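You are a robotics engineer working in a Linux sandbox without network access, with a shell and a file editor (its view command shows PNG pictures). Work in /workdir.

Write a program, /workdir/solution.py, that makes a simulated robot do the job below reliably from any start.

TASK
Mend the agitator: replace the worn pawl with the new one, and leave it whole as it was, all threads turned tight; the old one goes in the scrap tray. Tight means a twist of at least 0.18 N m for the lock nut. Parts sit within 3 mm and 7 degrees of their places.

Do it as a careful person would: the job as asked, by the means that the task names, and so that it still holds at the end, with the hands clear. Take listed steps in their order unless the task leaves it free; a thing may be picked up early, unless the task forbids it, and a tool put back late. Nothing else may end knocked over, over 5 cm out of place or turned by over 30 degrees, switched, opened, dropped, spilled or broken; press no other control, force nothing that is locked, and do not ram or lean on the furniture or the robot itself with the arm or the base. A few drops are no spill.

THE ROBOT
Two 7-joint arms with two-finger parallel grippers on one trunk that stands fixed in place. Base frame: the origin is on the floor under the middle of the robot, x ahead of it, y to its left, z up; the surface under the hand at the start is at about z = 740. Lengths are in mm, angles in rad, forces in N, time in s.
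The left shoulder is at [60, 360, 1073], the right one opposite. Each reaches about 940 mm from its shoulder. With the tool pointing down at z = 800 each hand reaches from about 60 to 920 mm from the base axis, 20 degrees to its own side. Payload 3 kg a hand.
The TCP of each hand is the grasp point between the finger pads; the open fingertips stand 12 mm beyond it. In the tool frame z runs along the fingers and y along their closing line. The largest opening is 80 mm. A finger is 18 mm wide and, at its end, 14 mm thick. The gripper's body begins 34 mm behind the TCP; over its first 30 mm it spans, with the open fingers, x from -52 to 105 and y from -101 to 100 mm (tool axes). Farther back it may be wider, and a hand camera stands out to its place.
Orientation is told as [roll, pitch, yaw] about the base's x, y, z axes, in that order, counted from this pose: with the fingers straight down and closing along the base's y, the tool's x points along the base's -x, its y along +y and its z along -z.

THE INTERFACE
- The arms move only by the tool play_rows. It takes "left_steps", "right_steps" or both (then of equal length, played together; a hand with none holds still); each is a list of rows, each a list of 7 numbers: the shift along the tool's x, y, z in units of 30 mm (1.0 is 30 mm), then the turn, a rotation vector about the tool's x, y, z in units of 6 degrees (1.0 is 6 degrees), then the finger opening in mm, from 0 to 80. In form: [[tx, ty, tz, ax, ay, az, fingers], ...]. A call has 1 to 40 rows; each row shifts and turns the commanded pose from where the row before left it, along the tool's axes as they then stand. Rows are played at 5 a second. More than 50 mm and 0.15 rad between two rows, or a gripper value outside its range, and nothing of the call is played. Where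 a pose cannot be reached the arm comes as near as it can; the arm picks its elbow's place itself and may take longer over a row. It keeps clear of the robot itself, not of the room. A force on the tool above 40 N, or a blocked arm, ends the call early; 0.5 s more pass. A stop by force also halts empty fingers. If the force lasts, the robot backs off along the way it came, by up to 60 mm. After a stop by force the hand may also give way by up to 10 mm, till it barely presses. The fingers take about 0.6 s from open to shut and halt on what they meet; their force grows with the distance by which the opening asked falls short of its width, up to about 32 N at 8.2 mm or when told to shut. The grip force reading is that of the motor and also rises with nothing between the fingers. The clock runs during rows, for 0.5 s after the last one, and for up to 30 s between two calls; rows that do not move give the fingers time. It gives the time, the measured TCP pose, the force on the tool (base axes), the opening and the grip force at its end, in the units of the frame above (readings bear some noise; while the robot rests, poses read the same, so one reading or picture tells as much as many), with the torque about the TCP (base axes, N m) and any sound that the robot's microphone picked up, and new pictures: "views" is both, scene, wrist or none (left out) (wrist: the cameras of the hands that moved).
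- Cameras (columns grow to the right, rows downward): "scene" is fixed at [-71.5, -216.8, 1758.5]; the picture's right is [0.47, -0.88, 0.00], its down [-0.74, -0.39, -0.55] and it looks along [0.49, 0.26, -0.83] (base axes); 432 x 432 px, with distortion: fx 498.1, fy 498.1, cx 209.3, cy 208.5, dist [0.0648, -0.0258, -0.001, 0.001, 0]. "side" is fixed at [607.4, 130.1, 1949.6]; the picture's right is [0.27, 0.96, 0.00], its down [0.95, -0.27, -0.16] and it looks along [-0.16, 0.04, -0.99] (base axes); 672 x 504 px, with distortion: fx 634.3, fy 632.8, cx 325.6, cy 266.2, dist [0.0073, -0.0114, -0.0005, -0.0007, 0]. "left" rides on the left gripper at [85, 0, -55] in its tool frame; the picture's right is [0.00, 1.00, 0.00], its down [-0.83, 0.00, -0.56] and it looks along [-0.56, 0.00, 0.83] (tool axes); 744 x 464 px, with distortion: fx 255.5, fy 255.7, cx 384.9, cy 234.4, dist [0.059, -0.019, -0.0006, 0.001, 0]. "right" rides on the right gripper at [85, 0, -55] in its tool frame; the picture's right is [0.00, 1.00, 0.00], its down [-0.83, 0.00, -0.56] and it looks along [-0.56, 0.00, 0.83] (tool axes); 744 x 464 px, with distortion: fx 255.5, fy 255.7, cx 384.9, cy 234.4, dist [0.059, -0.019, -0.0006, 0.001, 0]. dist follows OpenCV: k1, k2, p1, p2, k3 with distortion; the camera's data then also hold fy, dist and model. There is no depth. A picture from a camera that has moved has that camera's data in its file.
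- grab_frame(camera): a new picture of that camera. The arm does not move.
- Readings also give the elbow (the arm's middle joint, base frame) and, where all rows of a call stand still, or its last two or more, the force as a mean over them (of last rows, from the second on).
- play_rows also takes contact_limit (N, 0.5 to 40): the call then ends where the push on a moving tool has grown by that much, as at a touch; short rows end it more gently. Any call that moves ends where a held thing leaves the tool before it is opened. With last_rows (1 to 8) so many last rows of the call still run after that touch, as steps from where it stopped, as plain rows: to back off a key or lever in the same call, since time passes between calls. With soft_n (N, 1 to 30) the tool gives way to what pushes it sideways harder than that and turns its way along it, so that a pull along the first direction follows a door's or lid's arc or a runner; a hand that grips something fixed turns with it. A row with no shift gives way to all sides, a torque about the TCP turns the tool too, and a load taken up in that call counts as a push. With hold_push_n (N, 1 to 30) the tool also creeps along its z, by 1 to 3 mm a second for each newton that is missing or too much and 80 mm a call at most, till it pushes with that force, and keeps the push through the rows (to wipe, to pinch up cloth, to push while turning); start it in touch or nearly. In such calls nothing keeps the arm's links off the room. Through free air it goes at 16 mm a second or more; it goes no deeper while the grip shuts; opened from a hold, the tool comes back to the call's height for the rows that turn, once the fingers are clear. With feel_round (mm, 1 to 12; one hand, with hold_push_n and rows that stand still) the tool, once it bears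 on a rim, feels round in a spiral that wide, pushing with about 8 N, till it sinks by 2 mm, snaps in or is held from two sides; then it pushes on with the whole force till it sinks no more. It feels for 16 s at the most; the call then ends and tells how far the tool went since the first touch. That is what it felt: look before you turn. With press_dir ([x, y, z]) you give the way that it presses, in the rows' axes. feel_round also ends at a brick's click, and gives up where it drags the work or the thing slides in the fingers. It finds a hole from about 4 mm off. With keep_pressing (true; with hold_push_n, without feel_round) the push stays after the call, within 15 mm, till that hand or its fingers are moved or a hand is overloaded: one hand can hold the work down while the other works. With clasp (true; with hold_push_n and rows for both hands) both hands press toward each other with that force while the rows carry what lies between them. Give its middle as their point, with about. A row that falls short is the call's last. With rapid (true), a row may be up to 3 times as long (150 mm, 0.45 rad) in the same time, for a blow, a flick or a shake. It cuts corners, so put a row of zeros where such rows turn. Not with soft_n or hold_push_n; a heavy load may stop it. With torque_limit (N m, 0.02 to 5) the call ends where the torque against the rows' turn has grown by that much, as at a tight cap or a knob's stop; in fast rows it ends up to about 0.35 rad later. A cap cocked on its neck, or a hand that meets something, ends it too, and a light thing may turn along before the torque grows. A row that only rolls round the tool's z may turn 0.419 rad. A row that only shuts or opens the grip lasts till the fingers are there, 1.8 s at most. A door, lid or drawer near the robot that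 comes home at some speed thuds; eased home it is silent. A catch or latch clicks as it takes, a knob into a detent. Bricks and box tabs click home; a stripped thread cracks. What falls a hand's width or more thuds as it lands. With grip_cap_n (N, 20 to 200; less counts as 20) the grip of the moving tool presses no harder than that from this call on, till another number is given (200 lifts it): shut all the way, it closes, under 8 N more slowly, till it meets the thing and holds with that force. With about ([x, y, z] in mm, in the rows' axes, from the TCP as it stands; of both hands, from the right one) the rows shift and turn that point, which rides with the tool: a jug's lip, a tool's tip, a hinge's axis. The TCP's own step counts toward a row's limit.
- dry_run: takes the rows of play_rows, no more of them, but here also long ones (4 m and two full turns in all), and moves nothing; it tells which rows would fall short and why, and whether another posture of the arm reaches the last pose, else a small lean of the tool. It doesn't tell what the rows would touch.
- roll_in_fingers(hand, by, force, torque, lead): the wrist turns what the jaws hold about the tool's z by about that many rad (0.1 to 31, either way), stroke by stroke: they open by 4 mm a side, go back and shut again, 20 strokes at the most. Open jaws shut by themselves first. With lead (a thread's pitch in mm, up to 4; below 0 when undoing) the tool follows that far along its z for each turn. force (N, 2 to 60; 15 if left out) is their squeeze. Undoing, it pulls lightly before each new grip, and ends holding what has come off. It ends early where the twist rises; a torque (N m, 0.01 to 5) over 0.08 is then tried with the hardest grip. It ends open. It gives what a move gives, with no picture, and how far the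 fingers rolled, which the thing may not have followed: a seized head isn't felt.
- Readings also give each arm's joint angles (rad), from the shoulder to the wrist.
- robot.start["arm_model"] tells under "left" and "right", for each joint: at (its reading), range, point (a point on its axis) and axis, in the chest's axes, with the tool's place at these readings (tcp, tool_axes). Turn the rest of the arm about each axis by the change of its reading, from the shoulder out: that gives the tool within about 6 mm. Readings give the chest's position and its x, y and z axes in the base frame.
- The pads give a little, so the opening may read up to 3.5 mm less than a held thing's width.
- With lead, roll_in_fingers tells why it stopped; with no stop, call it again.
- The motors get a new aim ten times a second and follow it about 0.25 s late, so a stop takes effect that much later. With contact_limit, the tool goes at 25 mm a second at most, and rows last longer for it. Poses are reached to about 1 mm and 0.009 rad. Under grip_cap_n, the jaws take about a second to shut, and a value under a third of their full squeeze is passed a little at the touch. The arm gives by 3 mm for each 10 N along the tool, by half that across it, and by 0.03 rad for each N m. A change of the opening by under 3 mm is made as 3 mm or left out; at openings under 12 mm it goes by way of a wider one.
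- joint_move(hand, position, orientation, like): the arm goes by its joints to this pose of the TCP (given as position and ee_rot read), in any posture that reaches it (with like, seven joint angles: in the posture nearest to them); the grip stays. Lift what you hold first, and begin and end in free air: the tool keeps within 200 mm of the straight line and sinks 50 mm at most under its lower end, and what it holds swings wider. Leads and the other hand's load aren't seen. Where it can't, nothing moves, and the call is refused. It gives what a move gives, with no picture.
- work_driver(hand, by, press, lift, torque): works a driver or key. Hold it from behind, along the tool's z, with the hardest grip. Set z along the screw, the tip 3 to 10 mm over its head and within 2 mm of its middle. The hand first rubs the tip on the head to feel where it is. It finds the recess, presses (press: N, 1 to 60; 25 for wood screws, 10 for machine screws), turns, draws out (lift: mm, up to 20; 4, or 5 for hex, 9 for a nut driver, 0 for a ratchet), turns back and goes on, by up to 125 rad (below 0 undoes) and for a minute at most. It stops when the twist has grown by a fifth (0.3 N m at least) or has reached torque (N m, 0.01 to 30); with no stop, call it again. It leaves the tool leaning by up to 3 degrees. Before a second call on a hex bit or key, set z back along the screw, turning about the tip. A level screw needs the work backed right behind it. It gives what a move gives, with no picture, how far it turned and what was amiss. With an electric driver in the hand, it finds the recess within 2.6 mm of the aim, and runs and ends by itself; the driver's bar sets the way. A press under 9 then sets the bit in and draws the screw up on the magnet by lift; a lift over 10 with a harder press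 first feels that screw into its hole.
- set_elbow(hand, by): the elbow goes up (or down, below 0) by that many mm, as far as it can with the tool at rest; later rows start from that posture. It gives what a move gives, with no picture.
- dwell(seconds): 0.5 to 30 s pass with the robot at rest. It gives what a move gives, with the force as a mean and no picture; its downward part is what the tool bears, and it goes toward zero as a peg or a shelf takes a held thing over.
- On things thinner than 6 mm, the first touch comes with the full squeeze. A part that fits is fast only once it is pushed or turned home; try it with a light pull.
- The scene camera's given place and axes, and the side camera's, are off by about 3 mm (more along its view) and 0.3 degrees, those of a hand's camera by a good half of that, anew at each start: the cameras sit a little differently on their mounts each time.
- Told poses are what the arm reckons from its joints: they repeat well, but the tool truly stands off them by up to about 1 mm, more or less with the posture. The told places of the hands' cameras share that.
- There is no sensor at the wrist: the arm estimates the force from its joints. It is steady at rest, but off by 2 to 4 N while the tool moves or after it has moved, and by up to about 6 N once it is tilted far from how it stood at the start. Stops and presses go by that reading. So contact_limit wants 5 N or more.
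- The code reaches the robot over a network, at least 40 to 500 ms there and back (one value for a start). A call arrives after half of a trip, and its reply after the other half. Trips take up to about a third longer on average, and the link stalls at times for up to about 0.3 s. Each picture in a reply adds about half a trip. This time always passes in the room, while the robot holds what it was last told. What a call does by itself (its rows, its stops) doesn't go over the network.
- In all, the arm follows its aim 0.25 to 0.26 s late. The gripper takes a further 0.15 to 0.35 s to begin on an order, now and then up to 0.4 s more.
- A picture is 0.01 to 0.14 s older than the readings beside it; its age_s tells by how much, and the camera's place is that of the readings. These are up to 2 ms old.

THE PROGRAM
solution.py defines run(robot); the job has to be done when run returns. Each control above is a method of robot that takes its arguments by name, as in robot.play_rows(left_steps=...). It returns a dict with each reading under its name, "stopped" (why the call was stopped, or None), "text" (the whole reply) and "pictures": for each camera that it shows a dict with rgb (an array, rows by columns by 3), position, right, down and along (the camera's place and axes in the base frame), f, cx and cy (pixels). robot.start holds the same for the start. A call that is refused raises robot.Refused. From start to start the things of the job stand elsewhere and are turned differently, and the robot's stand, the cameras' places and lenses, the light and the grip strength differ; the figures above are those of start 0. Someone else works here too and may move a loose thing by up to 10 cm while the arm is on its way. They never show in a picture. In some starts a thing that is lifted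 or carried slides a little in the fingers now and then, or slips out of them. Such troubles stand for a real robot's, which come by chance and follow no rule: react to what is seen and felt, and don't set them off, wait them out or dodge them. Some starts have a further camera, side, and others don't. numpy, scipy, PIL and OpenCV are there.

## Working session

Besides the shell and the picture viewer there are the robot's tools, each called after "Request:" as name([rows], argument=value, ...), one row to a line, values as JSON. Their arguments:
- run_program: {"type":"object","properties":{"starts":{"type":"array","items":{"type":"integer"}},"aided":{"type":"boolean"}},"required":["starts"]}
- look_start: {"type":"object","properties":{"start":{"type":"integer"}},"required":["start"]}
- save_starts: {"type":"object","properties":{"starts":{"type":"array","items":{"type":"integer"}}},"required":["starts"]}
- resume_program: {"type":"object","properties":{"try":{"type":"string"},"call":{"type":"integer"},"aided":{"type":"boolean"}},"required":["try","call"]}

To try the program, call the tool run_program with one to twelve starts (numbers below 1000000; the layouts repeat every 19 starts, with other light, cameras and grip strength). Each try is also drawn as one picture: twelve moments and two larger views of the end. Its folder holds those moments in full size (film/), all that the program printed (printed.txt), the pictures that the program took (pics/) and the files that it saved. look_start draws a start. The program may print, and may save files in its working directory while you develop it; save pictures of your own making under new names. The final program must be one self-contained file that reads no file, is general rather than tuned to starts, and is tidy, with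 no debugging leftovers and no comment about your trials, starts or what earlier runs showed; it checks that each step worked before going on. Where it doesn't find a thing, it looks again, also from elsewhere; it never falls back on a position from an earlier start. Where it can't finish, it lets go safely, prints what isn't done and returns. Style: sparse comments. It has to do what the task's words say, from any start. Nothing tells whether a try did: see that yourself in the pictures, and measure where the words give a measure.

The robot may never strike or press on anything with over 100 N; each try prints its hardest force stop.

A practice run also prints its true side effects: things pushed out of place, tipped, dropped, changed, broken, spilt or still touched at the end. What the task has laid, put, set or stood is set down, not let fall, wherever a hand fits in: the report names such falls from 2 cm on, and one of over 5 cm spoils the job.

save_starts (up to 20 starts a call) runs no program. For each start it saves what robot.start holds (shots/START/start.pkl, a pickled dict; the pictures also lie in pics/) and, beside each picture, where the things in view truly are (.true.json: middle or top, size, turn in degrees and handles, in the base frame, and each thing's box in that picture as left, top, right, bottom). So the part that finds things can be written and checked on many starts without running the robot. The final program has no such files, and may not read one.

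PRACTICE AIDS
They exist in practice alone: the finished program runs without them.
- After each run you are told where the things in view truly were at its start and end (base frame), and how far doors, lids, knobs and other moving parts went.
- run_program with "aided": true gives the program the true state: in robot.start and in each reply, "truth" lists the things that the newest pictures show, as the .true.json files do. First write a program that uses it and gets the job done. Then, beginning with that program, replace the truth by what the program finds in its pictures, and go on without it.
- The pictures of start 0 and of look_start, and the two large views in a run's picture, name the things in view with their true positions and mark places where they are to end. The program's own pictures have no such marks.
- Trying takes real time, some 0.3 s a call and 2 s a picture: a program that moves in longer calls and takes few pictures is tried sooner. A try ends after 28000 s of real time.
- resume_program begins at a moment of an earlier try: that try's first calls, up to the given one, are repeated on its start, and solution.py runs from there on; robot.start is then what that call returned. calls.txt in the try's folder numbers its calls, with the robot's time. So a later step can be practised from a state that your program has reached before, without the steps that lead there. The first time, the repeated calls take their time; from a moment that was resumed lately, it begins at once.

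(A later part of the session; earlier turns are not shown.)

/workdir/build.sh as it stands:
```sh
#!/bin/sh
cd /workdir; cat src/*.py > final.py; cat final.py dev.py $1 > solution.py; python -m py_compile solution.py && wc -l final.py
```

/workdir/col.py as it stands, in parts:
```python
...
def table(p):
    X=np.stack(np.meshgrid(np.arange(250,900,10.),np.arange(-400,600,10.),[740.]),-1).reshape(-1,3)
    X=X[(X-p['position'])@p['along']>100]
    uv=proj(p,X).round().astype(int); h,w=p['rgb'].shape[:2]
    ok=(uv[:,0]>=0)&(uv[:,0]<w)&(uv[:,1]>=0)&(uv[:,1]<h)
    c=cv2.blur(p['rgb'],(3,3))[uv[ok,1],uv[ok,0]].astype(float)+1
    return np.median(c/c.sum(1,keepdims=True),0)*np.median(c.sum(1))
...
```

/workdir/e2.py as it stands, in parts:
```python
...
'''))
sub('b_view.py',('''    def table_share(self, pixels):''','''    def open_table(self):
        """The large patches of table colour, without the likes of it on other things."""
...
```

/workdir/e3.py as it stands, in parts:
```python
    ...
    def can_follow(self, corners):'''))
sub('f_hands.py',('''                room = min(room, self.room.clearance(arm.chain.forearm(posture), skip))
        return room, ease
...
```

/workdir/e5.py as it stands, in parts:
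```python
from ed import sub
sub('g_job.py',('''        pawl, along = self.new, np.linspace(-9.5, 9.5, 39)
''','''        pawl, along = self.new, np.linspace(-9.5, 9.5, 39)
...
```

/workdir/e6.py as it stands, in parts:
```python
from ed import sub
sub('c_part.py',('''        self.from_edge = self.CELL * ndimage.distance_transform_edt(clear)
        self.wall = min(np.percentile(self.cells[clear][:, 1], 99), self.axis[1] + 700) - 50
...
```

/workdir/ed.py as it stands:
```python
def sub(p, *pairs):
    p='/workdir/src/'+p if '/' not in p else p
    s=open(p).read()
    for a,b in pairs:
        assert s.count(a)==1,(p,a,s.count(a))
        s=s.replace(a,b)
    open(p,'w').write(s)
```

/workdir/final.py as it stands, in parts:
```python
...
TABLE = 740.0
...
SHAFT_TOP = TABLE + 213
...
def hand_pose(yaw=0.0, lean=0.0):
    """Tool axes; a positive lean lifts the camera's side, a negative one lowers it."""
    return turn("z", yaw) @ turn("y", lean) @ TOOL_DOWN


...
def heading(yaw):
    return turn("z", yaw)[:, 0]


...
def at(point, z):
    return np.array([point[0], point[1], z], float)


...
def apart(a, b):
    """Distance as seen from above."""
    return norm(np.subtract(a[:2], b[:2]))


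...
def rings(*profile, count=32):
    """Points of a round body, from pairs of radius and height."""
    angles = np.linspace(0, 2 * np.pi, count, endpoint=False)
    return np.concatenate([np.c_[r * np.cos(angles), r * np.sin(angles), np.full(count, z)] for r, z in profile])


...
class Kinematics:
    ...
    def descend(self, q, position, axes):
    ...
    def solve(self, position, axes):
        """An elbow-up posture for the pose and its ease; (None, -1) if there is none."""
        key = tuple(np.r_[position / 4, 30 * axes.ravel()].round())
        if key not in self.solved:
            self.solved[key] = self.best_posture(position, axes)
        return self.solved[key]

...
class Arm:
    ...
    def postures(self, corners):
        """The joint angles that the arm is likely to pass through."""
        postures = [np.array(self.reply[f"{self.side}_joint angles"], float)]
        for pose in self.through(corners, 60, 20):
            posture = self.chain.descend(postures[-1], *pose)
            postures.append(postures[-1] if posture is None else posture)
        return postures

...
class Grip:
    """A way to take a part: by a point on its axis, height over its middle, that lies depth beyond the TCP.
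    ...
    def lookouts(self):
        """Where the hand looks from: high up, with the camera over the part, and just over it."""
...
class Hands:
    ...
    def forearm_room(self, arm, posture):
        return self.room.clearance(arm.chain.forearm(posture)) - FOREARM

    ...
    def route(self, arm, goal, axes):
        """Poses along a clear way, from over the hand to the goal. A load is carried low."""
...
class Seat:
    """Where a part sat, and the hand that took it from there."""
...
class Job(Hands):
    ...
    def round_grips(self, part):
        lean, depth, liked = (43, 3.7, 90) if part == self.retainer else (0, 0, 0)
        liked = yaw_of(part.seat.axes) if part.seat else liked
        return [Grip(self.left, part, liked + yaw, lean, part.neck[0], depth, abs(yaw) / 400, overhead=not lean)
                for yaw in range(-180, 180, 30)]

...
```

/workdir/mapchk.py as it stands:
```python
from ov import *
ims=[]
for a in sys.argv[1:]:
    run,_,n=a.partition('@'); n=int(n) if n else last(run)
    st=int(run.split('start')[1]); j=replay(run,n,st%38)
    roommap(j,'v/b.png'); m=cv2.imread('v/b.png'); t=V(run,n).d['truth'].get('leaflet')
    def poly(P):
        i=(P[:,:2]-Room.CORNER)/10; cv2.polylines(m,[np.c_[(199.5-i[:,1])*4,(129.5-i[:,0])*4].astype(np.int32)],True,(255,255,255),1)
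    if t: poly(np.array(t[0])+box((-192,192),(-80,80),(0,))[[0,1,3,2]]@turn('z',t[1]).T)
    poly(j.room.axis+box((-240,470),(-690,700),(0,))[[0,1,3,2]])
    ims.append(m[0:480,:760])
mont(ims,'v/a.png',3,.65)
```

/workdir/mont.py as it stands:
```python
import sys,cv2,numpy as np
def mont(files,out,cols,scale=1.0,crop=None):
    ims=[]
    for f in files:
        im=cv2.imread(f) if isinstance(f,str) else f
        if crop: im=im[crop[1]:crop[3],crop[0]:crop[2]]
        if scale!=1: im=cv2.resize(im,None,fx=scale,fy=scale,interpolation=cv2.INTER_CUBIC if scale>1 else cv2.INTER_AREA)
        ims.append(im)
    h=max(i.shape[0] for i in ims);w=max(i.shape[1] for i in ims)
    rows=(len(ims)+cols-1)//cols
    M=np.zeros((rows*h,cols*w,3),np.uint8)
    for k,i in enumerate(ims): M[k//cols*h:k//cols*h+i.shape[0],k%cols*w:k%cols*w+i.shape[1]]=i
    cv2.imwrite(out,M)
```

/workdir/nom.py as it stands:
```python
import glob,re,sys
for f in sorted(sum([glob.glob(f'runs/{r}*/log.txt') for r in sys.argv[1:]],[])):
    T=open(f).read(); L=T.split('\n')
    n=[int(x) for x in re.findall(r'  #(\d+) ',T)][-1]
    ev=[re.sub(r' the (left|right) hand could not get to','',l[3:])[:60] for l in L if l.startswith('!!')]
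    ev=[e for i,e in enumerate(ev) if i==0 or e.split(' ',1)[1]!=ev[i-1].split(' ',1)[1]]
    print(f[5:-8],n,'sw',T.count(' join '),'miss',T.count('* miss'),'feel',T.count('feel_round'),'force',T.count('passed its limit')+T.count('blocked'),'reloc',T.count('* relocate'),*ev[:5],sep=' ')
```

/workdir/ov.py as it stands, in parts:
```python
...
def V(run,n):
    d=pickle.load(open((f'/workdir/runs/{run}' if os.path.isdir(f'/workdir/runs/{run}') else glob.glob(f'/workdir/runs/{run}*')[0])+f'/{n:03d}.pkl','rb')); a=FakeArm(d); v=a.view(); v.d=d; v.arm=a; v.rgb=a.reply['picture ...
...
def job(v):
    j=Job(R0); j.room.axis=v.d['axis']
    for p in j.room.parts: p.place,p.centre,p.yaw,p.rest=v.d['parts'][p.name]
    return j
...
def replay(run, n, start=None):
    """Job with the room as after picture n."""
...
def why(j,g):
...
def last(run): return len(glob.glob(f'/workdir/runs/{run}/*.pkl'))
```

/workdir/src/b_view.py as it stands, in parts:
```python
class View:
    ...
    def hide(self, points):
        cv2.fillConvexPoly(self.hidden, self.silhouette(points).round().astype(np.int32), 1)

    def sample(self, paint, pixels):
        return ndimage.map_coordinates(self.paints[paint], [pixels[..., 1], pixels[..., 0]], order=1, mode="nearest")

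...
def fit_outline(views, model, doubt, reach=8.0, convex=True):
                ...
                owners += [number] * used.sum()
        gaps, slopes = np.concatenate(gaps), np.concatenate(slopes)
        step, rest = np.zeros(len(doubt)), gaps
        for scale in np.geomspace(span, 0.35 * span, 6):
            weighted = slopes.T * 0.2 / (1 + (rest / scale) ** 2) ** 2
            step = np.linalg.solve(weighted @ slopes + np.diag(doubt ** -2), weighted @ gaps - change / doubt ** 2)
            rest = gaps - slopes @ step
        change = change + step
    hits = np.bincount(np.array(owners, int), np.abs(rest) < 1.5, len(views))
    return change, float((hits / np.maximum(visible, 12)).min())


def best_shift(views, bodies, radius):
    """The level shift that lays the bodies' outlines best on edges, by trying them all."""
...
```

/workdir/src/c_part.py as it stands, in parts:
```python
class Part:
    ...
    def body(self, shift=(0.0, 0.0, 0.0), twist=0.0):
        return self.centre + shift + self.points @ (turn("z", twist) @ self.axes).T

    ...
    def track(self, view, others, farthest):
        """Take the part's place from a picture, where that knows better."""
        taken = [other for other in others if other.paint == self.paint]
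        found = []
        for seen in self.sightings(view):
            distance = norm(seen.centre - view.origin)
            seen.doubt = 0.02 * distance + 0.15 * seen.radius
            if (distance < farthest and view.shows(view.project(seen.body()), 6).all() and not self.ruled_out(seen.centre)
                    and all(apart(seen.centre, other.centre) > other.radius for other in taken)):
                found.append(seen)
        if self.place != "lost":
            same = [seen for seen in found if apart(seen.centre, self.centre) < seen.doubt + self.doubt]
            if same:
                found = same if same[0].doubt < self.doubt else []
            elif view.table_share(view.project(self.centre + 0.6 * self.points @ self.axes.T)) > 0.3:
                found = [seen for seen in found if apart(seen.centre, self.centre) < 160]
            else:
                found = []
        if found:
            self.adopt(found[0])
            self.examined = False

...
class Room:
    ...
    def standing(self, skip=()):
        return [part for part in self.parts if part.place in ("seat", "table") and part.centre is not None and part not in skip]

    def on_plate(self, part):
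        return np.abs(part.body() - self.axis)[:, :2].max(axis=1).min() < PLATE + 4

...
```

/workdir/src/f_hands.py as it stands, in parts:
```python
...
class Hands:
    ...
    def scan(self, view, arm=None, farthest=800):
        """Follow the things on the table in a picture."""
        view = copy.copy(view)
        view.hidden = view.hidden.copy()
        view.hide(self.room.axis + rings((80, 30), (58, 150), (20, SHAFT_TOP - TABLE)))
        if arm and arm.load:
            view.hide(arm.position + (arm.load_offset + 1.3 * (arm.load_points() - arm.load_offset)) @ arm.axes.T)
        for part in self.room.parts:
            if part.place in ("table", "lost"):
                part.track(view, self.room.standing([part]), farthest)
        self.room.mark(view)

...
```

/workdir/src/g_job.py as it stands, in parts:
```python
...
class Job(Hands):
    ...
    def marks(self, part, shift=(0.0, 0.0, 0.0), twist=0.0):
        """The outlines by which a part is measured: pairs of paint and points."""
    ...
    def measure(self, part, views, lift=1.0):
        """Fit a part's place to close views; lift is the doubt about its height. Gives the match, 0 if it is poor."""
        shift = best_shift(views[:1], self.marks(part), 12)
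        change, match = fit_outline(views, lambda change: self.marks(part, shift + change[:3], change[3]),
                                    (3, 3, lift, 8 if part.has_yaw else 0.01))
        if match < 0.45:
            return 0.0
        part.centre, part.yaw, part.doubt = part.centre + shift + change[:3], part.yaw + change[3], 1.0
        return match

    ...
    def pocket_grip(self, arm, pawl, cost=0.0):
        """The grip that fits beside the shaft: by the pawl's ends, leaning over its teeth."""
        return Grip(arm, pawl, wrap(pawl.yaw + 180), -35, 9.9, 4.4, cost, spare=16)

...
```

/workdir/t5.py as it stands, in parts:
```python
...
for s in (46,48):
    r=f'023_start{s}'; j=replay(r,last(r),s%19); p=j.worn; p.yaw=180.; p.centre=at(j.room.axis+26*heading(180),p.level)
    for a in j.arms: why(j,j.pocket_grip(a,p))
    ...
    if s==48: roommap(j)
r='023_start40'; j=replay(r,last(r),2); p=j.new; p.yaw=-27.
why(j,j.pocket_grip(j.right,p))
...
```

View /workdir/v/a.png

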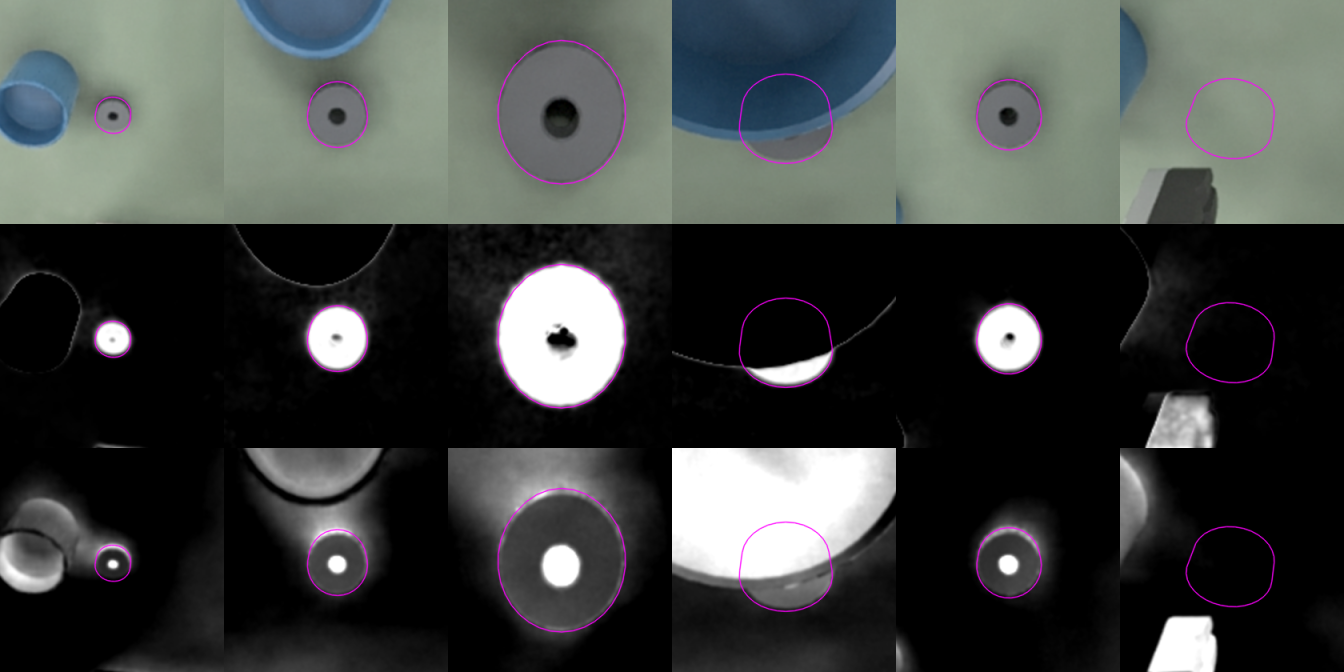

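```bash
cd /workdir && sed -n '236,243p' runs/023_start42/log.txt | sed 's/q\[.*\]//; s/  */ /g' | cut -c1-130; grep -H '^\* track' runs/023*/log.txt | awk '{match($0,/ERR \[[^]]*\]/); s=substr($0,RSTART+5,RLENGTH-6); n=split(s,a," "); if (a[1]*a[1]+a[2]*a[2]>400) print}' | sed 's/runs\/023_start//; s/\/log.txt:\* track//; s/  */ /g' | cut -c1-120
```

```text
 #162 461s r play [526.7 -20.7 896.9] y59 l-35 w38.1 F[ 1.1 -1.8 -2.2] {'views': 'wrist'} 
 truth new pawl [540.0, -1.0, 748.0] -120.0 0
 pic 29 
 #163 463s r play [538.2 -2.7 790.2] y60 l-35 w38.1 F[ 0.5 -2.8 -1.8] 
 #164 464s r play [538.2 -3.1 789.9] y59 l-35 w38.1 F[ 0.6 -3. -3. ] {'views': 'wrist'} 
 pic 30 
* track lock nut table [514.1 595.8 748. ] yaw -64 tilt 0 ERR [ 4.1 84.8 0. ] 56 ttilt 0
* measure pics [29, 30] match 0.94 new pawl table [540.6 -0.8 748.9] yaw -119 tilt 0 ERR [0.6 0.2 0.9] 1 ttilt 0 (0.0cpu)
42 lock nut table [514.1 595.8 748. ] yaw -64 tilt 0 ERR [ 4.1 84.8 0. ] 56 ttilt 0
42 lock nut table [514.5 311.7 755.2] yaw 90 tilt 90 ERR [ -80.5 -167.3 7.2] -150 ttilt 0
42 lock nut table [506.4 316.5 755.2] yaw 310 tilt 90 ERR [ -88.6 -162.5 7.2] 70 ttilt 0
```

```bash
cd /workdir && cat > e7.py <<'E'
from ed import sub
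sub('c_part.py',('seen.doubt = 0.02 * distance + 0.15 * seen.radius','seen.doubt = 0.015 * distance ** 2 / (view.origin[2] - seen.centre[2]) + 0.15 * seen.radius'),
('''    def on_plate(self, part):''','''    def agitator_body(self):
        return self.axis + rings((80, 30), (58, 150), (20, SHAFT_TOP - TABLE))

    def in_front(self, part, eye):
        """The bodies that may cover a part on the table."""
        others = [(other.centre, other.centre + 1.05 * (other.body() - other.centre))
                  for other in self.standing([part]) if other.place == "table"] + [(self.axis, self.agitator_body())]
        return [body for centre, body in others if apart(centre, eye) < apart(part.centre, eye)]

    def on_plate(self, part):'''))
sub('b_view.py',('''    def sample(self, paint, pixels):''','''    def without(self, bodies):
        view = copy.copy(self)
        view.hidden = self.hidden.copy()
        for points in bodies:
            view.hide(points)
        return view

    def sample(self, paint, pixels):'''),
('''    hits = np.bincount(np.array(owners, int), np.abs(rest) < 1.5, len(views))
    return change, float((hits / np.maximum(visible, 12)).min())
''','''    hits = np.bincount(np.array(owners, int), np.abs(rest) < 1.5, len(views))
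    return change, float(min(hits[visible > 11] / visible[visible > 11], default=0.0))
'''))
sub('f_hands.py',('''        view = copy.copy(view)
        view.hidden = view.hidden.copy()
        view.hide(self.room.axis + rings((80, 30), (58, 150), (20, SHAFT_TOP - TABLE)))
''','''        view = view.without([self.room.agitator_body()])
'''))
sub('g_job.py',('''        shift = best_shift(views[:1], self.marks(part), 12)
''','''        if part.place == "table" and self.room.axis is not None:
            views = [view.without(self.room.in_front(part, view.origin)) for view in views]
        shift = best_shift(views[:1], self.marks(part), 12)
'''))
E
python e7.py; ./build.sh; cat > t6.py <<'E'
from ov import *
vs=[V('023_start42',n) for n in (48,49)]; j=job(vs[1]); p=j.nut; p.place='table'; p.centre=np.array([594,478.3,748]); print(j.measure(p,vs,4),p.centre)
for s in (46,48):
    r=f'023_start{s}'; j=replay(r,last(r),s%19); p=j.worn; p.yaw=180.; p.centre=at(j.room.axis+26*heading(180),p.level)
    for a in j.arms: why(j,j.pocket_grip(a,p))
r='023_start40'; j=replay(r,last(r),2); p=j.new; p.yaw=-27.
why(j,j.pocket_grip(j.right,p))
E
python t6.py | cut -c1-220
```

```text
1596 final.py
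1.0 [595.35 478.36 746.91]
left 0 -35 hand 88(o1 [ 19. 101. -34.]) ease 0.49 fore 67(o13 b8) | hand 191(o1 [ 9. 19. 12.]) ease 0.75 fore 152(o13 b0) | hand 116(o1 [ 19.  76. -34.]) ease 0.54 fore 67(o13 b8)
right 0 -35 hand 88(o1 [ 19. 101. -34.]) ease 0.19 fore 67(o13 b8) | hand 191(o1 [ 9. 19. 12.]) ease 0.43 fore 140(o13 b0) | hand 116(o1 [ 19.  76. -34.]) ease 0.23 fore 67(o13 b8)
left 0 -35 hand 94(o1 [ 19. 101. -34.]) ease 0.59 fore 67(o13 b8) | hand 191(o1 [ 9. 19. 12.]) ease 0.86 fore 146(o13 b0) | hand 116(o1 [ 19. 101. -34.]) ease 0.64 fore 67(o13 b8)
right 0 -35 hand 94(o1 [ 19. 101. -34.]) ease 0.80 fore 67(o13 b8) | hand 191(o1 [ 9. 19. 12.]) ease 0.97 fore 139(o13 b0) | hand 116(o1 [ 19. 101. -34.]) ease 0.85 fore 67(o13 b8)
right 153 -35 hand 11(o7 [  30. -101.  -64.]) ease 0.80 fore 52(o9 b8) | hand 56(o11 [  30. -101. -100.]) ease 1.03 fore 89(o12 b8) | hand 30(o7 [  30. -101.  -64.]) ease 0.85 fore 60(o10 b8)
```

```bash
cd /workdir && sed -i 's/if part.place == "table" and self.room.axis is not None:/if part.place == "table":/' src/g_job.py && ./build.sh
```

```text
1596 final.py
```

Request:
run_program(starts=[50,51,52,53,54,55,56,40,42,46,48,65], aided=true)

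```text
start 50: the program ran to its end; ended at 777 s after 268 calls; force stops 0; side effects: none; picture: runs/024_start50/film.png
truly, at the start (base frame, mm): new pawl middle [400.0, 72.0, 748.0], turned -169.0 degrees; agitator auger middle [560.0, 110.0, 883.0], turned -90.0 degrees; softener cap middle [560.0, 110.0, 952.0], turned -90.0 degrees; scrap tray top [561.0, -195.0, 744.0], turned -99.0 degrees; leaflet middle [804.0, 517.0, 873.0], turned -107.0 degrees; scrap tray middle [561.0, -195.0, 754.0], turned -99.0 degrees; agitator base middle [560.0, 110.0, 847.0], turned -90.0 degrees
truly, at the end (base frame, mm): new pawl middle [533.0, 110.0, 858.0], turned 180.0 degrees; agitator auger middle [560.0, 111.0, 883.0], turned -90.0 degrees; softener cap middle [560.0, 110.0, 952.0], turned -29.0 degrees; worn pawl middle [560.0, -194.0, 752.0], turned -180.0 degrees; scrap tray top [561.0, -194.0, 744.0], turned -99.0 degrees
The agitator is mended.

start 51: the program ran to its end; ended at 752 s after 281 calls; force stops 0; side effects: none; picture: runs/024_start51/film.png
truly, at the start (base frame, mm): new pawl middle [672.0, -68.0, 748.0], turned 157.0 degrees; agitator auger middle [660.0, 260.0, 883.0], turned -90.0 degrees; softener cap middle [660.0, 260.0, 952.0], turned -90.0 degrees; scrap tray top [609.0, 76.0, 744.0], turned -169.0 degrees; agitator base middle [660.0, 260.0, 847.0], turned -90.0 degrees
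truly, at the end (base frame, mm): new pawl middle [634.0, 261.0, 858.0], turned 180.0 degrees; agitator auger middle [661.0, 260.0, 883.0], turned -91.0 degrees; softener cap middle [660.0, 260.0, 952.0], turned -90.0 degrees; worn pawl middle [609.0, 73.0, 752.0], turned -80.0 degrees; scrap tray top [609.0, 76.0, 744.0], turned -169.0 degrees
The agitator is mended.

start 52: the program ran to its end; ended at 791 s after 300 calls; force stops 0; side effects: none; picture: runs/024_start52/film.png
truly, at the start (base frame, mm): new pawl middle [400.0, 109.0, 748.0], turned 127.0 degrees; agitator auger middle [560.0, 110.0, 883.0], turned -90.0 degrees; softener cap middle [560.0, 110.0, 952.0], turned -90.0 degrees; scrap tray top [493.0, -198.0, 744.0], turned -52.0 degrees; agitator base middle [560.0, 110.0, 847.0], turned -90.0 degrees; scrap tray middle [493.0, -198.0, 754.0], turned -52.0 degrees; leaflet middle [851.0, 366.0, 873.0], turned -97.0 degrees
truly, at the end (base frame, mm): new pawl middle [534.0, 110.0, 858.0], turned 179.0 degrees; agitator auger middle [560.0, 110.0, 883.0], turned -90.0 degrees; softener cap middle [560.0, 110.0, 952.0], turned -89.0 degrees; worn pawl middle [492.0, -200.0, 752.0], turned -120.0 degrees; scrap tray top [493.0, -198.0, 744.0], turned -52.0 degrees
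The agitator is mended.

start 53: the program ran to its end; ended at 1031 s after 448 calls; force stops 0; side effects: none; picture: runs/024_start53/film.png
truly, at the start (base frame, mm): new pawl middle [580.0, -94.0, 748.0], turned -115.0 degrees; agitator auger middle [660.0, 210.0, 883.0], turned -90.0 degrees; softener cap middle [660.0, 210.0, 952.0], turned -90.0 degrees; scrap tray top [678.0, -56.0, 744.0], turned -81.0 degrees; agitator base middle [660.0, 210.0, 847.0], turned -90.0 degrees
truly, at the end (base frame, mm): new pawl middle [634.0, 210.0, 858.0], turned 180.0 degrees; ratchet pawl middle [660.0, 184.0, 858.0], turned -90.0 degrees; ratchet pawl middle [686.0, 210.0, 858.0], turned 0.0 degrees; ratchet pawl middle [660.0, 236.0, 858.0], turned 90.0 degrees; pawl retainer middle [477.0, 448.0, 750.0], turned -90.0 degrees; agitator auger middle [720.0, 481.0, 786.0], turned -90.0 degrees; lock nut middle [600.0, 510.0, 748.0], turned -123.0 degrees; softener cap middle [628.0, 402.0, 770.0], turned -94.0 degrees; worn pawl middle [676.0, -57.0, 752.0], turned -180.0 degrees; scrap tray top [679.0, -56.0, 744.0], turned -81.0 degrees
Trying again: the cap slipped out of the fingers.
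Stopped: the retainer could not be found.
Not done: refit the retainer; refit the auger; refit the lock nut; refit the cap.

start 54: the program ran to its end; ended at 601 s after 249 calls; force stops 0; side effects: none; picture: runs/024_start54/film.png
truly, at the start (base frame, mm): new pawl middle [423.0, -4.0, 748.0], turned 131.0 degrees; agitator auger middle [510.0, 160.0, 883.0], turned -90.0 degrees; softener cap middle [510.0, 160.0, 952.0], turned -90.0 degrees; scrap tray top [479.0, -151.0, 744.0], turned -11.0 degrees; agitator base middle [510.0, 160.0, 847.0], turned -90.0 degrees; scrap tray middle [479.0, -151.0, 754.0], turned -11.0 degrees
truly, at the end (base frame, mm): new pawl middle [484.0, 160.0, 858.0], turned 180.0 degrees; agitator auger middle [510.0, 161.0, 883.0], turned -90.0 degrees; lock nut middle [575.0, 537.0, 748.0], turned -96.0 degrees; softener cap middle [479.0, 390.0, 770.0], turned -90.0 degrees; worn pawl middle [478.0, -155.0, 752.0], turned -100.0 degrees; scrap tray top [479.0, -151.0, 744.0], turned -11.0 degrees
Stopped: the lock nut could not be gripped.
Not done: refit the lock nut; refit the cap.

start 55: the program ran to its end; ended at 716 s after 267 calls; force stops 0; side effects: none; picture: runs/024_start55/film.png
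truly, at the start (base frame, mm): new pawl middle [338.0, -19.0, 748.0], turned -95.0 degrees; agitator auger middle [510.0, 160.0, 883.0], turned -90.0 degrees; softener cap middle [510.0, 160.0, 952.0], turned -90.0 degrees; scrap tray top [515.0, -64.0, 744.0], turned -170.0 degrees
truly, at the end (base frame, mm): new pawl middle [484.0, 161.0, 858.0], turned 179.0 degrees; agitator auger middle [510.0, 161.0, 883.0], turned -90.0 degrees; softener cap middle [510.0, 160.0, 952.0], turned -90.0 degrees; worn pawl middle [515.0, -66.0, 752.0], turned -79.0 degrees; scrap tray top [515.0, -64.0, 744.0], turned -170.0 degrees
The agitator is mended.

start 56: the program ran to its end; ended at 1247 s after 577 calls; force stops 0; side effects: none; picture: runs/024_start56/film.png
truly, at the start (base frame, mm): new pawl middle [602.0, -135.0, 748.0], turned -130.0 degrees; agitator auger middle [660.0, 110.0, 883.0], turned -90.0 degrees; softener cap middle [660.0, 110.0, 952.0], turned -90.0 degrees; scrap tray top [772.0, -157.0, 744.0], turned -64.0 degrees
truly, at the end (base frame, mm): new pawl middle [633.0, 110.0, 858.0], turned -180.0 degrees; agitator auger middle [660.0, 110.0, 883.0], turned -90.0 degrees; softener cap middle [660.0, 110.0, 952.0], turned -90.0 degrees; worn pawl middle [772.0, -160.0, 752.0], turned -160.0 degrees; scrap tray top [772.0, -157.0, 744.0], turned -64.0 degrees
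Trying again: the new pawl slipped out of the fingers.
Trying again: the new pawl slipped out of the fingers.
Trying again: the new pawl slipped out of the fingers.
The agitator is mended.

start 40: the program ran to its end; ended at 744 s after 275 calls; force stops 0; side effects: none; picture: runs/024_start40/film.png
truly, at the start (base frame, mm): new pawl middle [460.0, 172.0, 748.0], turned -27.0 degrees; agitator auger middle [660.0, 260.0, 883.0], turned -90.0 degrees; softener cap middle [660.0, 260.0, 952.0], turned -90.0 degrees; scrap tray top [684.0, 23.0, 744.0], turned -17.0 degrees; scrap tray middle [684.0, 23.0, 754.0], turned -17.0 degrees
truly, at the end (base frame, mm): new pawl middle [634.0, 260.0, 858.0], turned -180.0 degrees; agitator auger middle [660.0, 260.0, 883.0], turned -91.0 degrees; softener cap middle [660.0, 260.0, 952.0], turned -30.0 degrees; worn pawl middle [682.0, 20.0, 752.0], turned -120.0 degrees; scrap tray top [685.0, 23.0, 744.0], turned -17.0 degrees
The agitator is mended.

start 42: the program ran to its end; ended at 846 s after 292 calls; force stops 0; side effects: none; picture: runs/024_start42/film.png
truly, at the start (base frame, mm): new pawl middle [427.0, -100.0, 748.0], turned 122.0 degrees; agitator auger middle [610.0, 210.0, 883.0], turned -90.0 degrees; softener cap middle [610.0, 210.0, 952.0], turned -90.0 degrees; scrap tray top [677.0, -43.0, 744.0], turned 119.0 degrees
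truly, at the end (base frame, mm): new pawl middle [583.0, 210.0, 858.0], turned 180.0 degrees; agitator auger middle [611.0, 210.0, 883.0], turned -90.0 degrees; softener cap middle [610.0, 210.0, 952.0], turned -90.0 degrees; worn pawl middle [676.0, -45.0, 752.0], turned -160.0 degrees; scrap tray top [677.0, -43.0, 744.0], turned 119.0 degrees
The agitator is mended.

start 46: the program ran to its end; ended at 889 s after 281 calls; force stops 0; side effects: none; picture: runs/024_start46/film.png
truly, at the start (base frame, mm): new pawl middle [820.0, 2.0, 748.0], turned -148.0 degrees; agitator auger middle [760.0, 210.0, 883.0], turned -90.0 degrees; softener cap middle [760.0, 210.0, 952.0], turned -90.0 degrees; scrap tray top [706.0, -110.0, 744.0], turned -147.0 degrees; scrap tray middle [706.0, -110.0, 754.0], turned -147.0 degrees
truly, at the end (base frame, mm): new pawl middle [734.0, 210.0, 858.0], turned 180.0 degrees; agitator auger middle [760.0, 210.0, 883.0], turned -90.0 degrees; softener cap middle [760.0, 210.0, 952.0], turned -90.0 degrees; worn pawl middle [708.0, -110.0, 752.0], turned 120.0 degrees; scrap tray top [706.0, -110.0, 744.0], turned -147.0 degrees
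The agitator is mended.

start 48: the program ran to its end; ended at 896 s after 346 calls; force stops 0; side effects: none; picture: runs/024_start48/film.png
truly, at the start (base frame, mm): new pawl middle [573.0, -141.0, 748.0], turned -61.0 degrees; agitator auger middle [760.0, 110.0, 883.0], turned -90.0 degrees; softener cap middle [760.0, 110.0, 952.0], turned -90.0 degrees; scrap tray top [823.0, -107.0, 744.0], turned 166.0 degrees
truly, at the end (base frame, mm): new pawl middle [733.0, 109.0, 858.0], turned 180.0 degrees; agitator auger middle [760.0, 110.0, 883.0], turned -95.0 degrees; softener cap middle [760.0, 110.0, 952.0], turned -94.0 degrees; worn pawl middle [824.0, -114.0, 752.0], turned -100.0 degrees; scrap tray top [824.0, -106.0, 744.0], turned 166.0 degrees
Trying again: the auger slipped out of the fingers.
Trying again: the cap slipped out of the fingers.
The agitator is mended.

start 65: the program ran to its end; ended at 783 s after 291 calls; force stops 0; side effects: none; picture: runs/024_start65/film.png
truly, at the start (base frame, mm): new pawl middle [820.0, 2.0, 748.0], turned -148.0 degrees; agitator auger middle [760.0, 210.0, 883.0], turned -90.0 degrees; softener cap middle [760.0, 210.0, 952.0], turned -90.0 degrees; scrap tray top [706.0, -110.0, 744.0], turned -147.0 degrees
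truly, at the end (base frame, mm): new pawl middle [733.0, 210.0, 858.0], turned -180.0 degrees; agitator auger middle [760.0, 210.0, 883.0], turned -90.0 degrees; softener cap middle [760.0, 210.0, 952.0], turned -90.0 degrees; worn pawl middle [705.0, -109.0, 752.0], turned 120.0 degrees; scrap tray top [706.0, -110.0, 744.0], turned -147.0 degrees
The agitator is mended.
```

```bash
cd /workdir && wc -l final.py && python nom.py 024 | cut -c1-260; grep -n '^[*!].*retainer\|truth pawl retainer' runs/024_start53/log.txt | sed 's/  */ /g' | cut -c1-150 | sed -n '4,24p'; echo; grep -n '^[*!].*lock nut\|truth lock nut' runs/024_start54/log.txt | sed 's/  */ /g' | cut -c1-150 | tail -12
```

```text
1596 final.py
024_start40 275 sw 13 miss 0 feel 0 force 0 reloc 0
024_start42 292 sw 14 miss 0 feel 1 force 0 reloc 1
024_start46 281 sw 12 miss 0 feel 0 force 0 reloc 1
024_start48 346 sw 16 miss 0 feel 3 force 0 reloc 0 travel Unreachable [820. 109. 990.] travel Dropped the auger slipped out of the fingers travel Dropped the cap slipped out of the fingers
024_start50 268 sw 10 miss 0 feel 1 force 0 reloc 0
024_start51 281 sw 11 miss 0 feel 1 force 0 reloc 0
024_start52 300 sw 15 miss 0 feel 0 force 0 reloc 1
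024_start53 448 sw 32 miss 9 feel 0 force 0 reloc 1 put_on_table Dropped the cap slipped out of the fingers put_back Failed the retainer could not be found
024_start54 249 sw 17 miss 0 feel 0 force 0 reloc 1 travel Unreachable [574. 538. 892.] put_back Failed the lock nut could not be gripped
024_start55 267 sw 15 miss 0 feel 0 force 0 reloc 0
024_start56 577 sw 38 miss 0 feel 0 force 0 reloc 6 swing Dropped the new pawl slipped out of the fingers
024_start65 291 sw 12 miss 0 feel 0 force 0 reloc 1
161: truth pawl retainer [539.0, 450.0, 789.0] -90.0 0
167:* take_off DONE ['retainer'] t=386.5 (0.4cpu)
307: truth pawl retainer [539.0, 449.0, 750.0] -90.0 0
311: truth pawl retainer [477.0, 448.0, 750.0] -90.0 0
313:* measure pics [36, 37] match 0.00 retainer table [540. 449.5 750. ] yaw 116 tilt 0 ERR [63. 1.5 0. ] -154 ttilt 0 (0.0cpu)
314:* miss DONE ['retainer'] t=573.5 (0.0cpu)
315:* inspect False left yaw 90 lean 43 retainer lost [540. 449.5 750. ] yaw 116 tilt 0 ERR [63. 1.5 0. ] -154 ttilt 0 (0.2cpu)
323:* track retainer table [474.8 447.2 750. ] yaw 116 tilt 180 ERR [-2.2 -0.8 0. ] -154 ttilt 0
324:* search DONE True ['retainer'] t=585.1 (0.2cpu)
335:* measure pics [40, 41] match 0.39 retainer table [476.5 446.8 754.7] yaw 350 tilt 140 ERR [-0.5 -1.2 4.7] 80 ttilt 0 (0.0cpu)
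336:* measure pics [40, 41] match 0.78 retainer table [476.3 446.9 752.7] yaw 350 tilt 0 ERR [-0.7 -1.1 2.7] 80 ttilt 0 (0.0cpu)
337:* measure pics [40, 41] match 0.69 retainer table [476.3 446.9 738. ] yaw 350 tilt 180 ERR [ -0.7 -1.1 -12. ] 80 ttilt 0 (0.0cpu)
338:* miss DONE ['retainer'] t=596.3 (0.0cpu)
339:* examine False tumbled True pic 41 retainer lost [476.5 446.8 754.7] yaw 350 tilt 140 ERR [-0.5 -1.2 4.7] 80 ttilt 0 (0.4cpu)
344:* search DONE True ['retainer'] t=601.5 (0.2cpu)
354:* measure pics [44, 45] match 0.36 retainer table [477. 446.5 754.7] yaw 70 tilt 140 ERR [-0. -1.5 4.7] 160 ttilt 0 (0.0cpu)
355:* measure pics [44, 45] match 0.67 retainer table [476.9 446.2 752.6] yaw 70 tilt 0 ERR [-0.1 -1.8 2.6] 160 ttilt 0 (0.0cpu)
356:* measure pics [44, 45] match 0.62 retainer table [476.9 446.2 737.9] yaw 70 tilt 180 ERR [ -0.1 -1.8 -12.1] 160 ttilt 0 (0.0cpu)
357:* miss DONE ['retainer'] t=612.4 (0.0cpu)
358:* examine False tumbled True pic 45 retainer lost [477. 446.5 754.7] yaw 70 tilt 140 ERR [-0. -1.5 4.7] 160 ttilt 0 (0.4cpu)
365:* track retainer table [568. 159.9 754.7] yaw 340 tilt 140 ERR [ 91. -288.1 4.7] 70 ttilt 0

61: truth lock nut [510.0, 160.0, 937.0] -90.0 0
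67:* measure pics [9, 10] match 0.99 lock nut seat [510. 160.8 936.7] yaw 0 tilt 0 ERR [ 0. 0.8 -0.3] 90 ttilt 0 (0.0cpu)
68:* inspect True left yaw 0 lean 0 lock nut seat [510. 160.8 936.7] yaw 0 tilt 0 ERR [ 0. 0.8 -0.3] 90 ttilt 0 (0.2cpu)
81: truth lock nut [508.0, 539.0, 788.0] -90.0 1
87:* take_off DONE ['lock nut'] t=275.4 (0.9cpu)
90: truth lock nut [509.0, 539.0, 748.0] -90.0 0
346: truth lock nut [575.0, 537.0, 748.0] -96.0 0
348:* track lock nut table [575. 537.5 748. ] yaw 8 tilt 0 ERR [-0. 0.5 0. ] 104 ttilt 0
349:* inspect False left yaw 120 lean 0 lock nut table [575. 537.5 748. ] yaw 8 tilt 0 ERR [-0. 0.5 0. ] 104 ttilt 0 (0.2cpu)
357:!! put_back Failed the lock nut could not be gripped
```

```bash
cd /workdir && sed -n '340,358p' runs/024_start54/log.txt | sed 's/  */ /g' | cut -c1-200; cat > t5.py <<'E'
from ov import *
r='024_start54'; j=replay(r,last(r),54-38); p=j.nut; p.centre=np.array([575,537.5,748]); p.seat=Seat(at(j.room.axis,937),0,j.left,hand_pose())
for g in j.round_grips(p)[::2]: why(j,g)
print([(q.name,q.centre.round()) for q in j.room.standing()])
E
python t5.py | cut -c1-260; python mapchk.py 024_start54 024_start53@41; grep -h '^\* measure.*retainer table' runs/02[134]*/log.txt | grep 'tilt 0 ERR' | sed 's/.*match//; s/retainer.*ERR//; s/\].*//; s/\[//' | awk '{m+=$1; z+=$4; n++} END{print n, m/n, z/n}'
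```

```text
 pic 42 
 #238 581s l play [476.2 599.6 805.4] y120 l0 w53.6 F[0.6 0.6 1.2] q[-0.6 0.3 0.1 2.5 -0.1 0.4 1.6] 
 #239 582s l play [476.3 599.2 805.9] y120 l0 w53.6 F[0.5 0.5 0.7] q[-0.6 0.3 0.1 2.5 -0.1 0.4 1.6] {'views': 'wrist'} 
 pic 43 
 #240 583s l play [511.1 539.5 787.7] y120 l0 w53.6 F[1. 0.7 0.5] q[-0.5 0.4 0.1 2.4 -0.1 0.3 1.8] 
 #241 584s l play [510.9 539.6 787.8] y120 l0 w53.6 F[1.2 0.5 0.5] q[-0.5 0.4 0.1 2.4 -0.1 0.3 1.8] {'views': 'wrist'} 
 truth lock nut [575.0, 537.0, 748.0] -96.0 0
 pic 44 
* track lock nut table [575. 537.5 748. ] yaw 8 tilt 0 ERR [-0. 0.5 0. ] 104 ttilt 0
* inspect False left yaw 120 lean 0 lock nut table [575. 537.5 748. ] yaw 8 tilt 0 ERR [-0. 0.5 0. ] 104 ttilt 0 (0.2cpu)
 #242 587s l play [ 509.4 539.6 1078.4] y120 l0 w53.6 F[ 0.1 0.6 -0.1] q[-0.5 -0.2 0.1 2.3 0. 1.1 1.7] 
 #243 588s l play [ 510.6 539.9 1099.7] y120 l0 w53.6 F[2. 0.5 0.4] q[-0.5 -0.2 0.1 2.2 0. 1.1 1.7] 
 #244 592s l join [ 574.2 537.4 1099.7] y-23 l-20 w53.6 F[ 1.3 -0.4 1.9] q[-0.3 -0.1 -0.1 2.2 0.3 0.8 -1. ] 
 #245 594s l join [ 380.4 519.9 1150.2] y0 l-0 w53.6 F[ 2.1 -0.5 0.1] q[-0.5 -0.6 -0. 2.5 0. 1.3 -0.5] 
 #246 596s l join [ 574.9 538.1 1099.8] y-22 l-20 w53.6 F[ 0. -0.2 1.9] q[-0.4 -0.1 0. 2.2 0.3 0.8 -1. ] 
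!! travel Unreachable the left hand could not get to [574. 538. 892.]
!! inspect Unreachable the left hand could not get to [574. 538. 892.]
!! put_back Failed the lock nut could not be gripped
 #247 598s l play [ 574.5 537.8 1100.3] y-22 l-20 w65.6 F[ 0.1 -0.4 2.2] q[-0.4 -0.1 0. 2.2 0.3 0.8 -1. ] 
left -180 0 hand -63(o0 [110.  20. -72.]) ease 0.45 fore -5(o0 b8) | hand -40(o0 [110.  20. -72.]) ease 0.28 fore 27(o0 b8) | hand 13(o0 [110.  20. -72.]) ease 0.36 fore 59(o0 b8) | hand -63(o0 [110.  20. -72.]) ease 0.42 fore -5(o0 b8)
left -120 0 hand -57(o0 [ 30. 101. -64.]) ease 0.84 fore -5(o0 b8) | hand -49(o0 [ 30. 101. -64.]) ease 0.73 fore 27(o0 b8) | hand -42(o0 [ 30. 101. -64.]) ease 0.63 fore 9(o0 b8) | hand -57(o0 [ 30. 101. -64.]) ease 0.82 fore -5(o0 b8)
left -60 0 hand -42(o0 [-30. 101. -64.]) ease 0.84 fore -5(o0 b8) | hand -56(o0 [-30. 101. -64.]) ease 0.81 fore 26(o0 b1) | hand -91(o0 [-30. 101. -64.]) ease 0.87 fore -52(o0 b8) | hand -42(o0 [-30. 101. -64.]) ease 0.82 fore -5(o0 b8)
left 0 0 hand -12(o0 [ -30. -101.  -64.]) ease 0.84 fore -5(o0 b8) | hand -32(o0 [-52. -18. -44.]) ease 0.88 fore 26(o0 b1) | hand -72(o0 [-52. -18. -44.]) ease 1.06 fore -57(o0 b8) | hand -12(o0 [ -30. -101.  -64.]) ease 0.82 fore -5(o0 b8)
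left 60 0 hand -57(o0 [ -30. -101.  -64.]) ease 0.84 fore -5(o0 b8) | hand -60(o0 [ -19. -101.  -34.]) ease 0.86 fore 26(o0 b1) | hand -68(o0 [ -30. -101.  -64.]) ease 1.01 fore -20(o0 b8) | hand -57(o0 [ -30. -101.  -64.]) ease 0.82 fore -5(o0 b8)
left 120 0 hand -46(o0 [110. -20. -72.]) ease 0.59 fore -5(o0 b8) | hand -26(o0 [110. -20. -72.]) ease 0.36 fore 26(o0 b8) | hand 13(o0 [110. -20. -72.]) ease 0.44 fore 43(o0 b8) | hand -46(o0 [110. -20. -72.]) ease 0.56 fore -5(o0 b8)
[('cap', array([480., 390., 770.])), ('lock nut', array([575., 538., 748.])), ('auger', array([510., 161., 883.])), ('retainer', array([510., 160., 878.])), ('new pawl', array([483., 160., 858.])), ('scrap tray', array([ 480., -149.,  754.]))]
34 0.952353 1.11471
```

View /workdir/v/a.png

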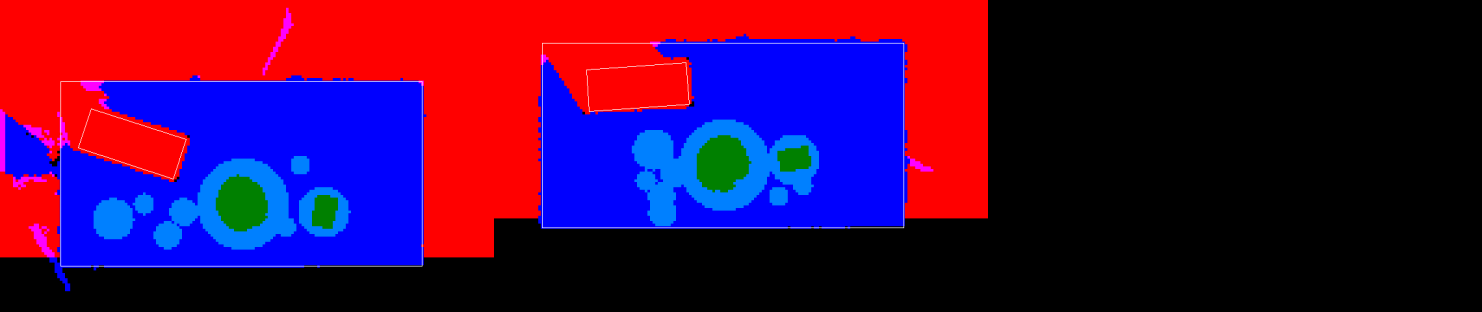

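```bash
cd /workdir && cat > t5.py <<'E'
from ov import *
r='024_start54'; j=replay(r,last(r),54-38); p=j.nut; p.centre=np.array([575,537.5,748]); p.yaw=8; a=j.left
g=Grip(a,p,-22,-20,6,0); why(j,g); why(j,Grip(a,p,-22,-33,6,0))
a.aim=np.array([574.9,538.1,1099.8]); a.aim_axes=g.axes; a.reply=dict(a.reply); a.reply['left_joint angles']=a.chain.descend(np.array([-.4,-.1,0,2.2,.3,.8,-1]),a.aim,g.axes)
first,*on=g.lookouts(); c=j.route(a,first,g.axes)+[(x,g.axes) for x in on+[g.position]]
print([x[0].round() for x in c]); print([round(j.forearm_room(a,q)) for q in a.postures(c)]); print(a.postures(c)[-1], a.chain.solve(g.position,g.axes))
E
python t5.py | cut -c1-300
```

```text
left -22 -20 hand 17(o0 [-52.  18. -44.]) ease 0.56 fore 63(o0 b8) | hand 18(o0 [-52.  18. -44.]) ease 0.65 fore 32(o0 b1) | hand 17(o0 [-52.  18. -44.]) ease 0.62 fore 63(o0 b8)
left -22 -33 hand 31(o0 [-52.  18. -44.]) ease 0.37 fore 63(o1 b0) | hand 49(o0 [-52.  18. -44.]) ease 0.64 fore 52(o0 b1) | hand 31(o0 [-52.  18. -44.]) ease 0.42 fore 59(o0 b1)
[array([ 575.,  538., 1100.]), array([ 574.,  538., 1078.]), array([574., 538., 892.]), array([575., 538., 788.]), array([575., 538., 757.])]
[195, 195, 186, 141, 108, 64, 34, 12, -2, -9]
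[-0.53  0.6   0.26  2.24  0.99  0.1  -1.69] (array([-0.87,  0.65,  0.46,  2.33,  0.01, -0.01, -0.92]), 0.5619751127554704)
```

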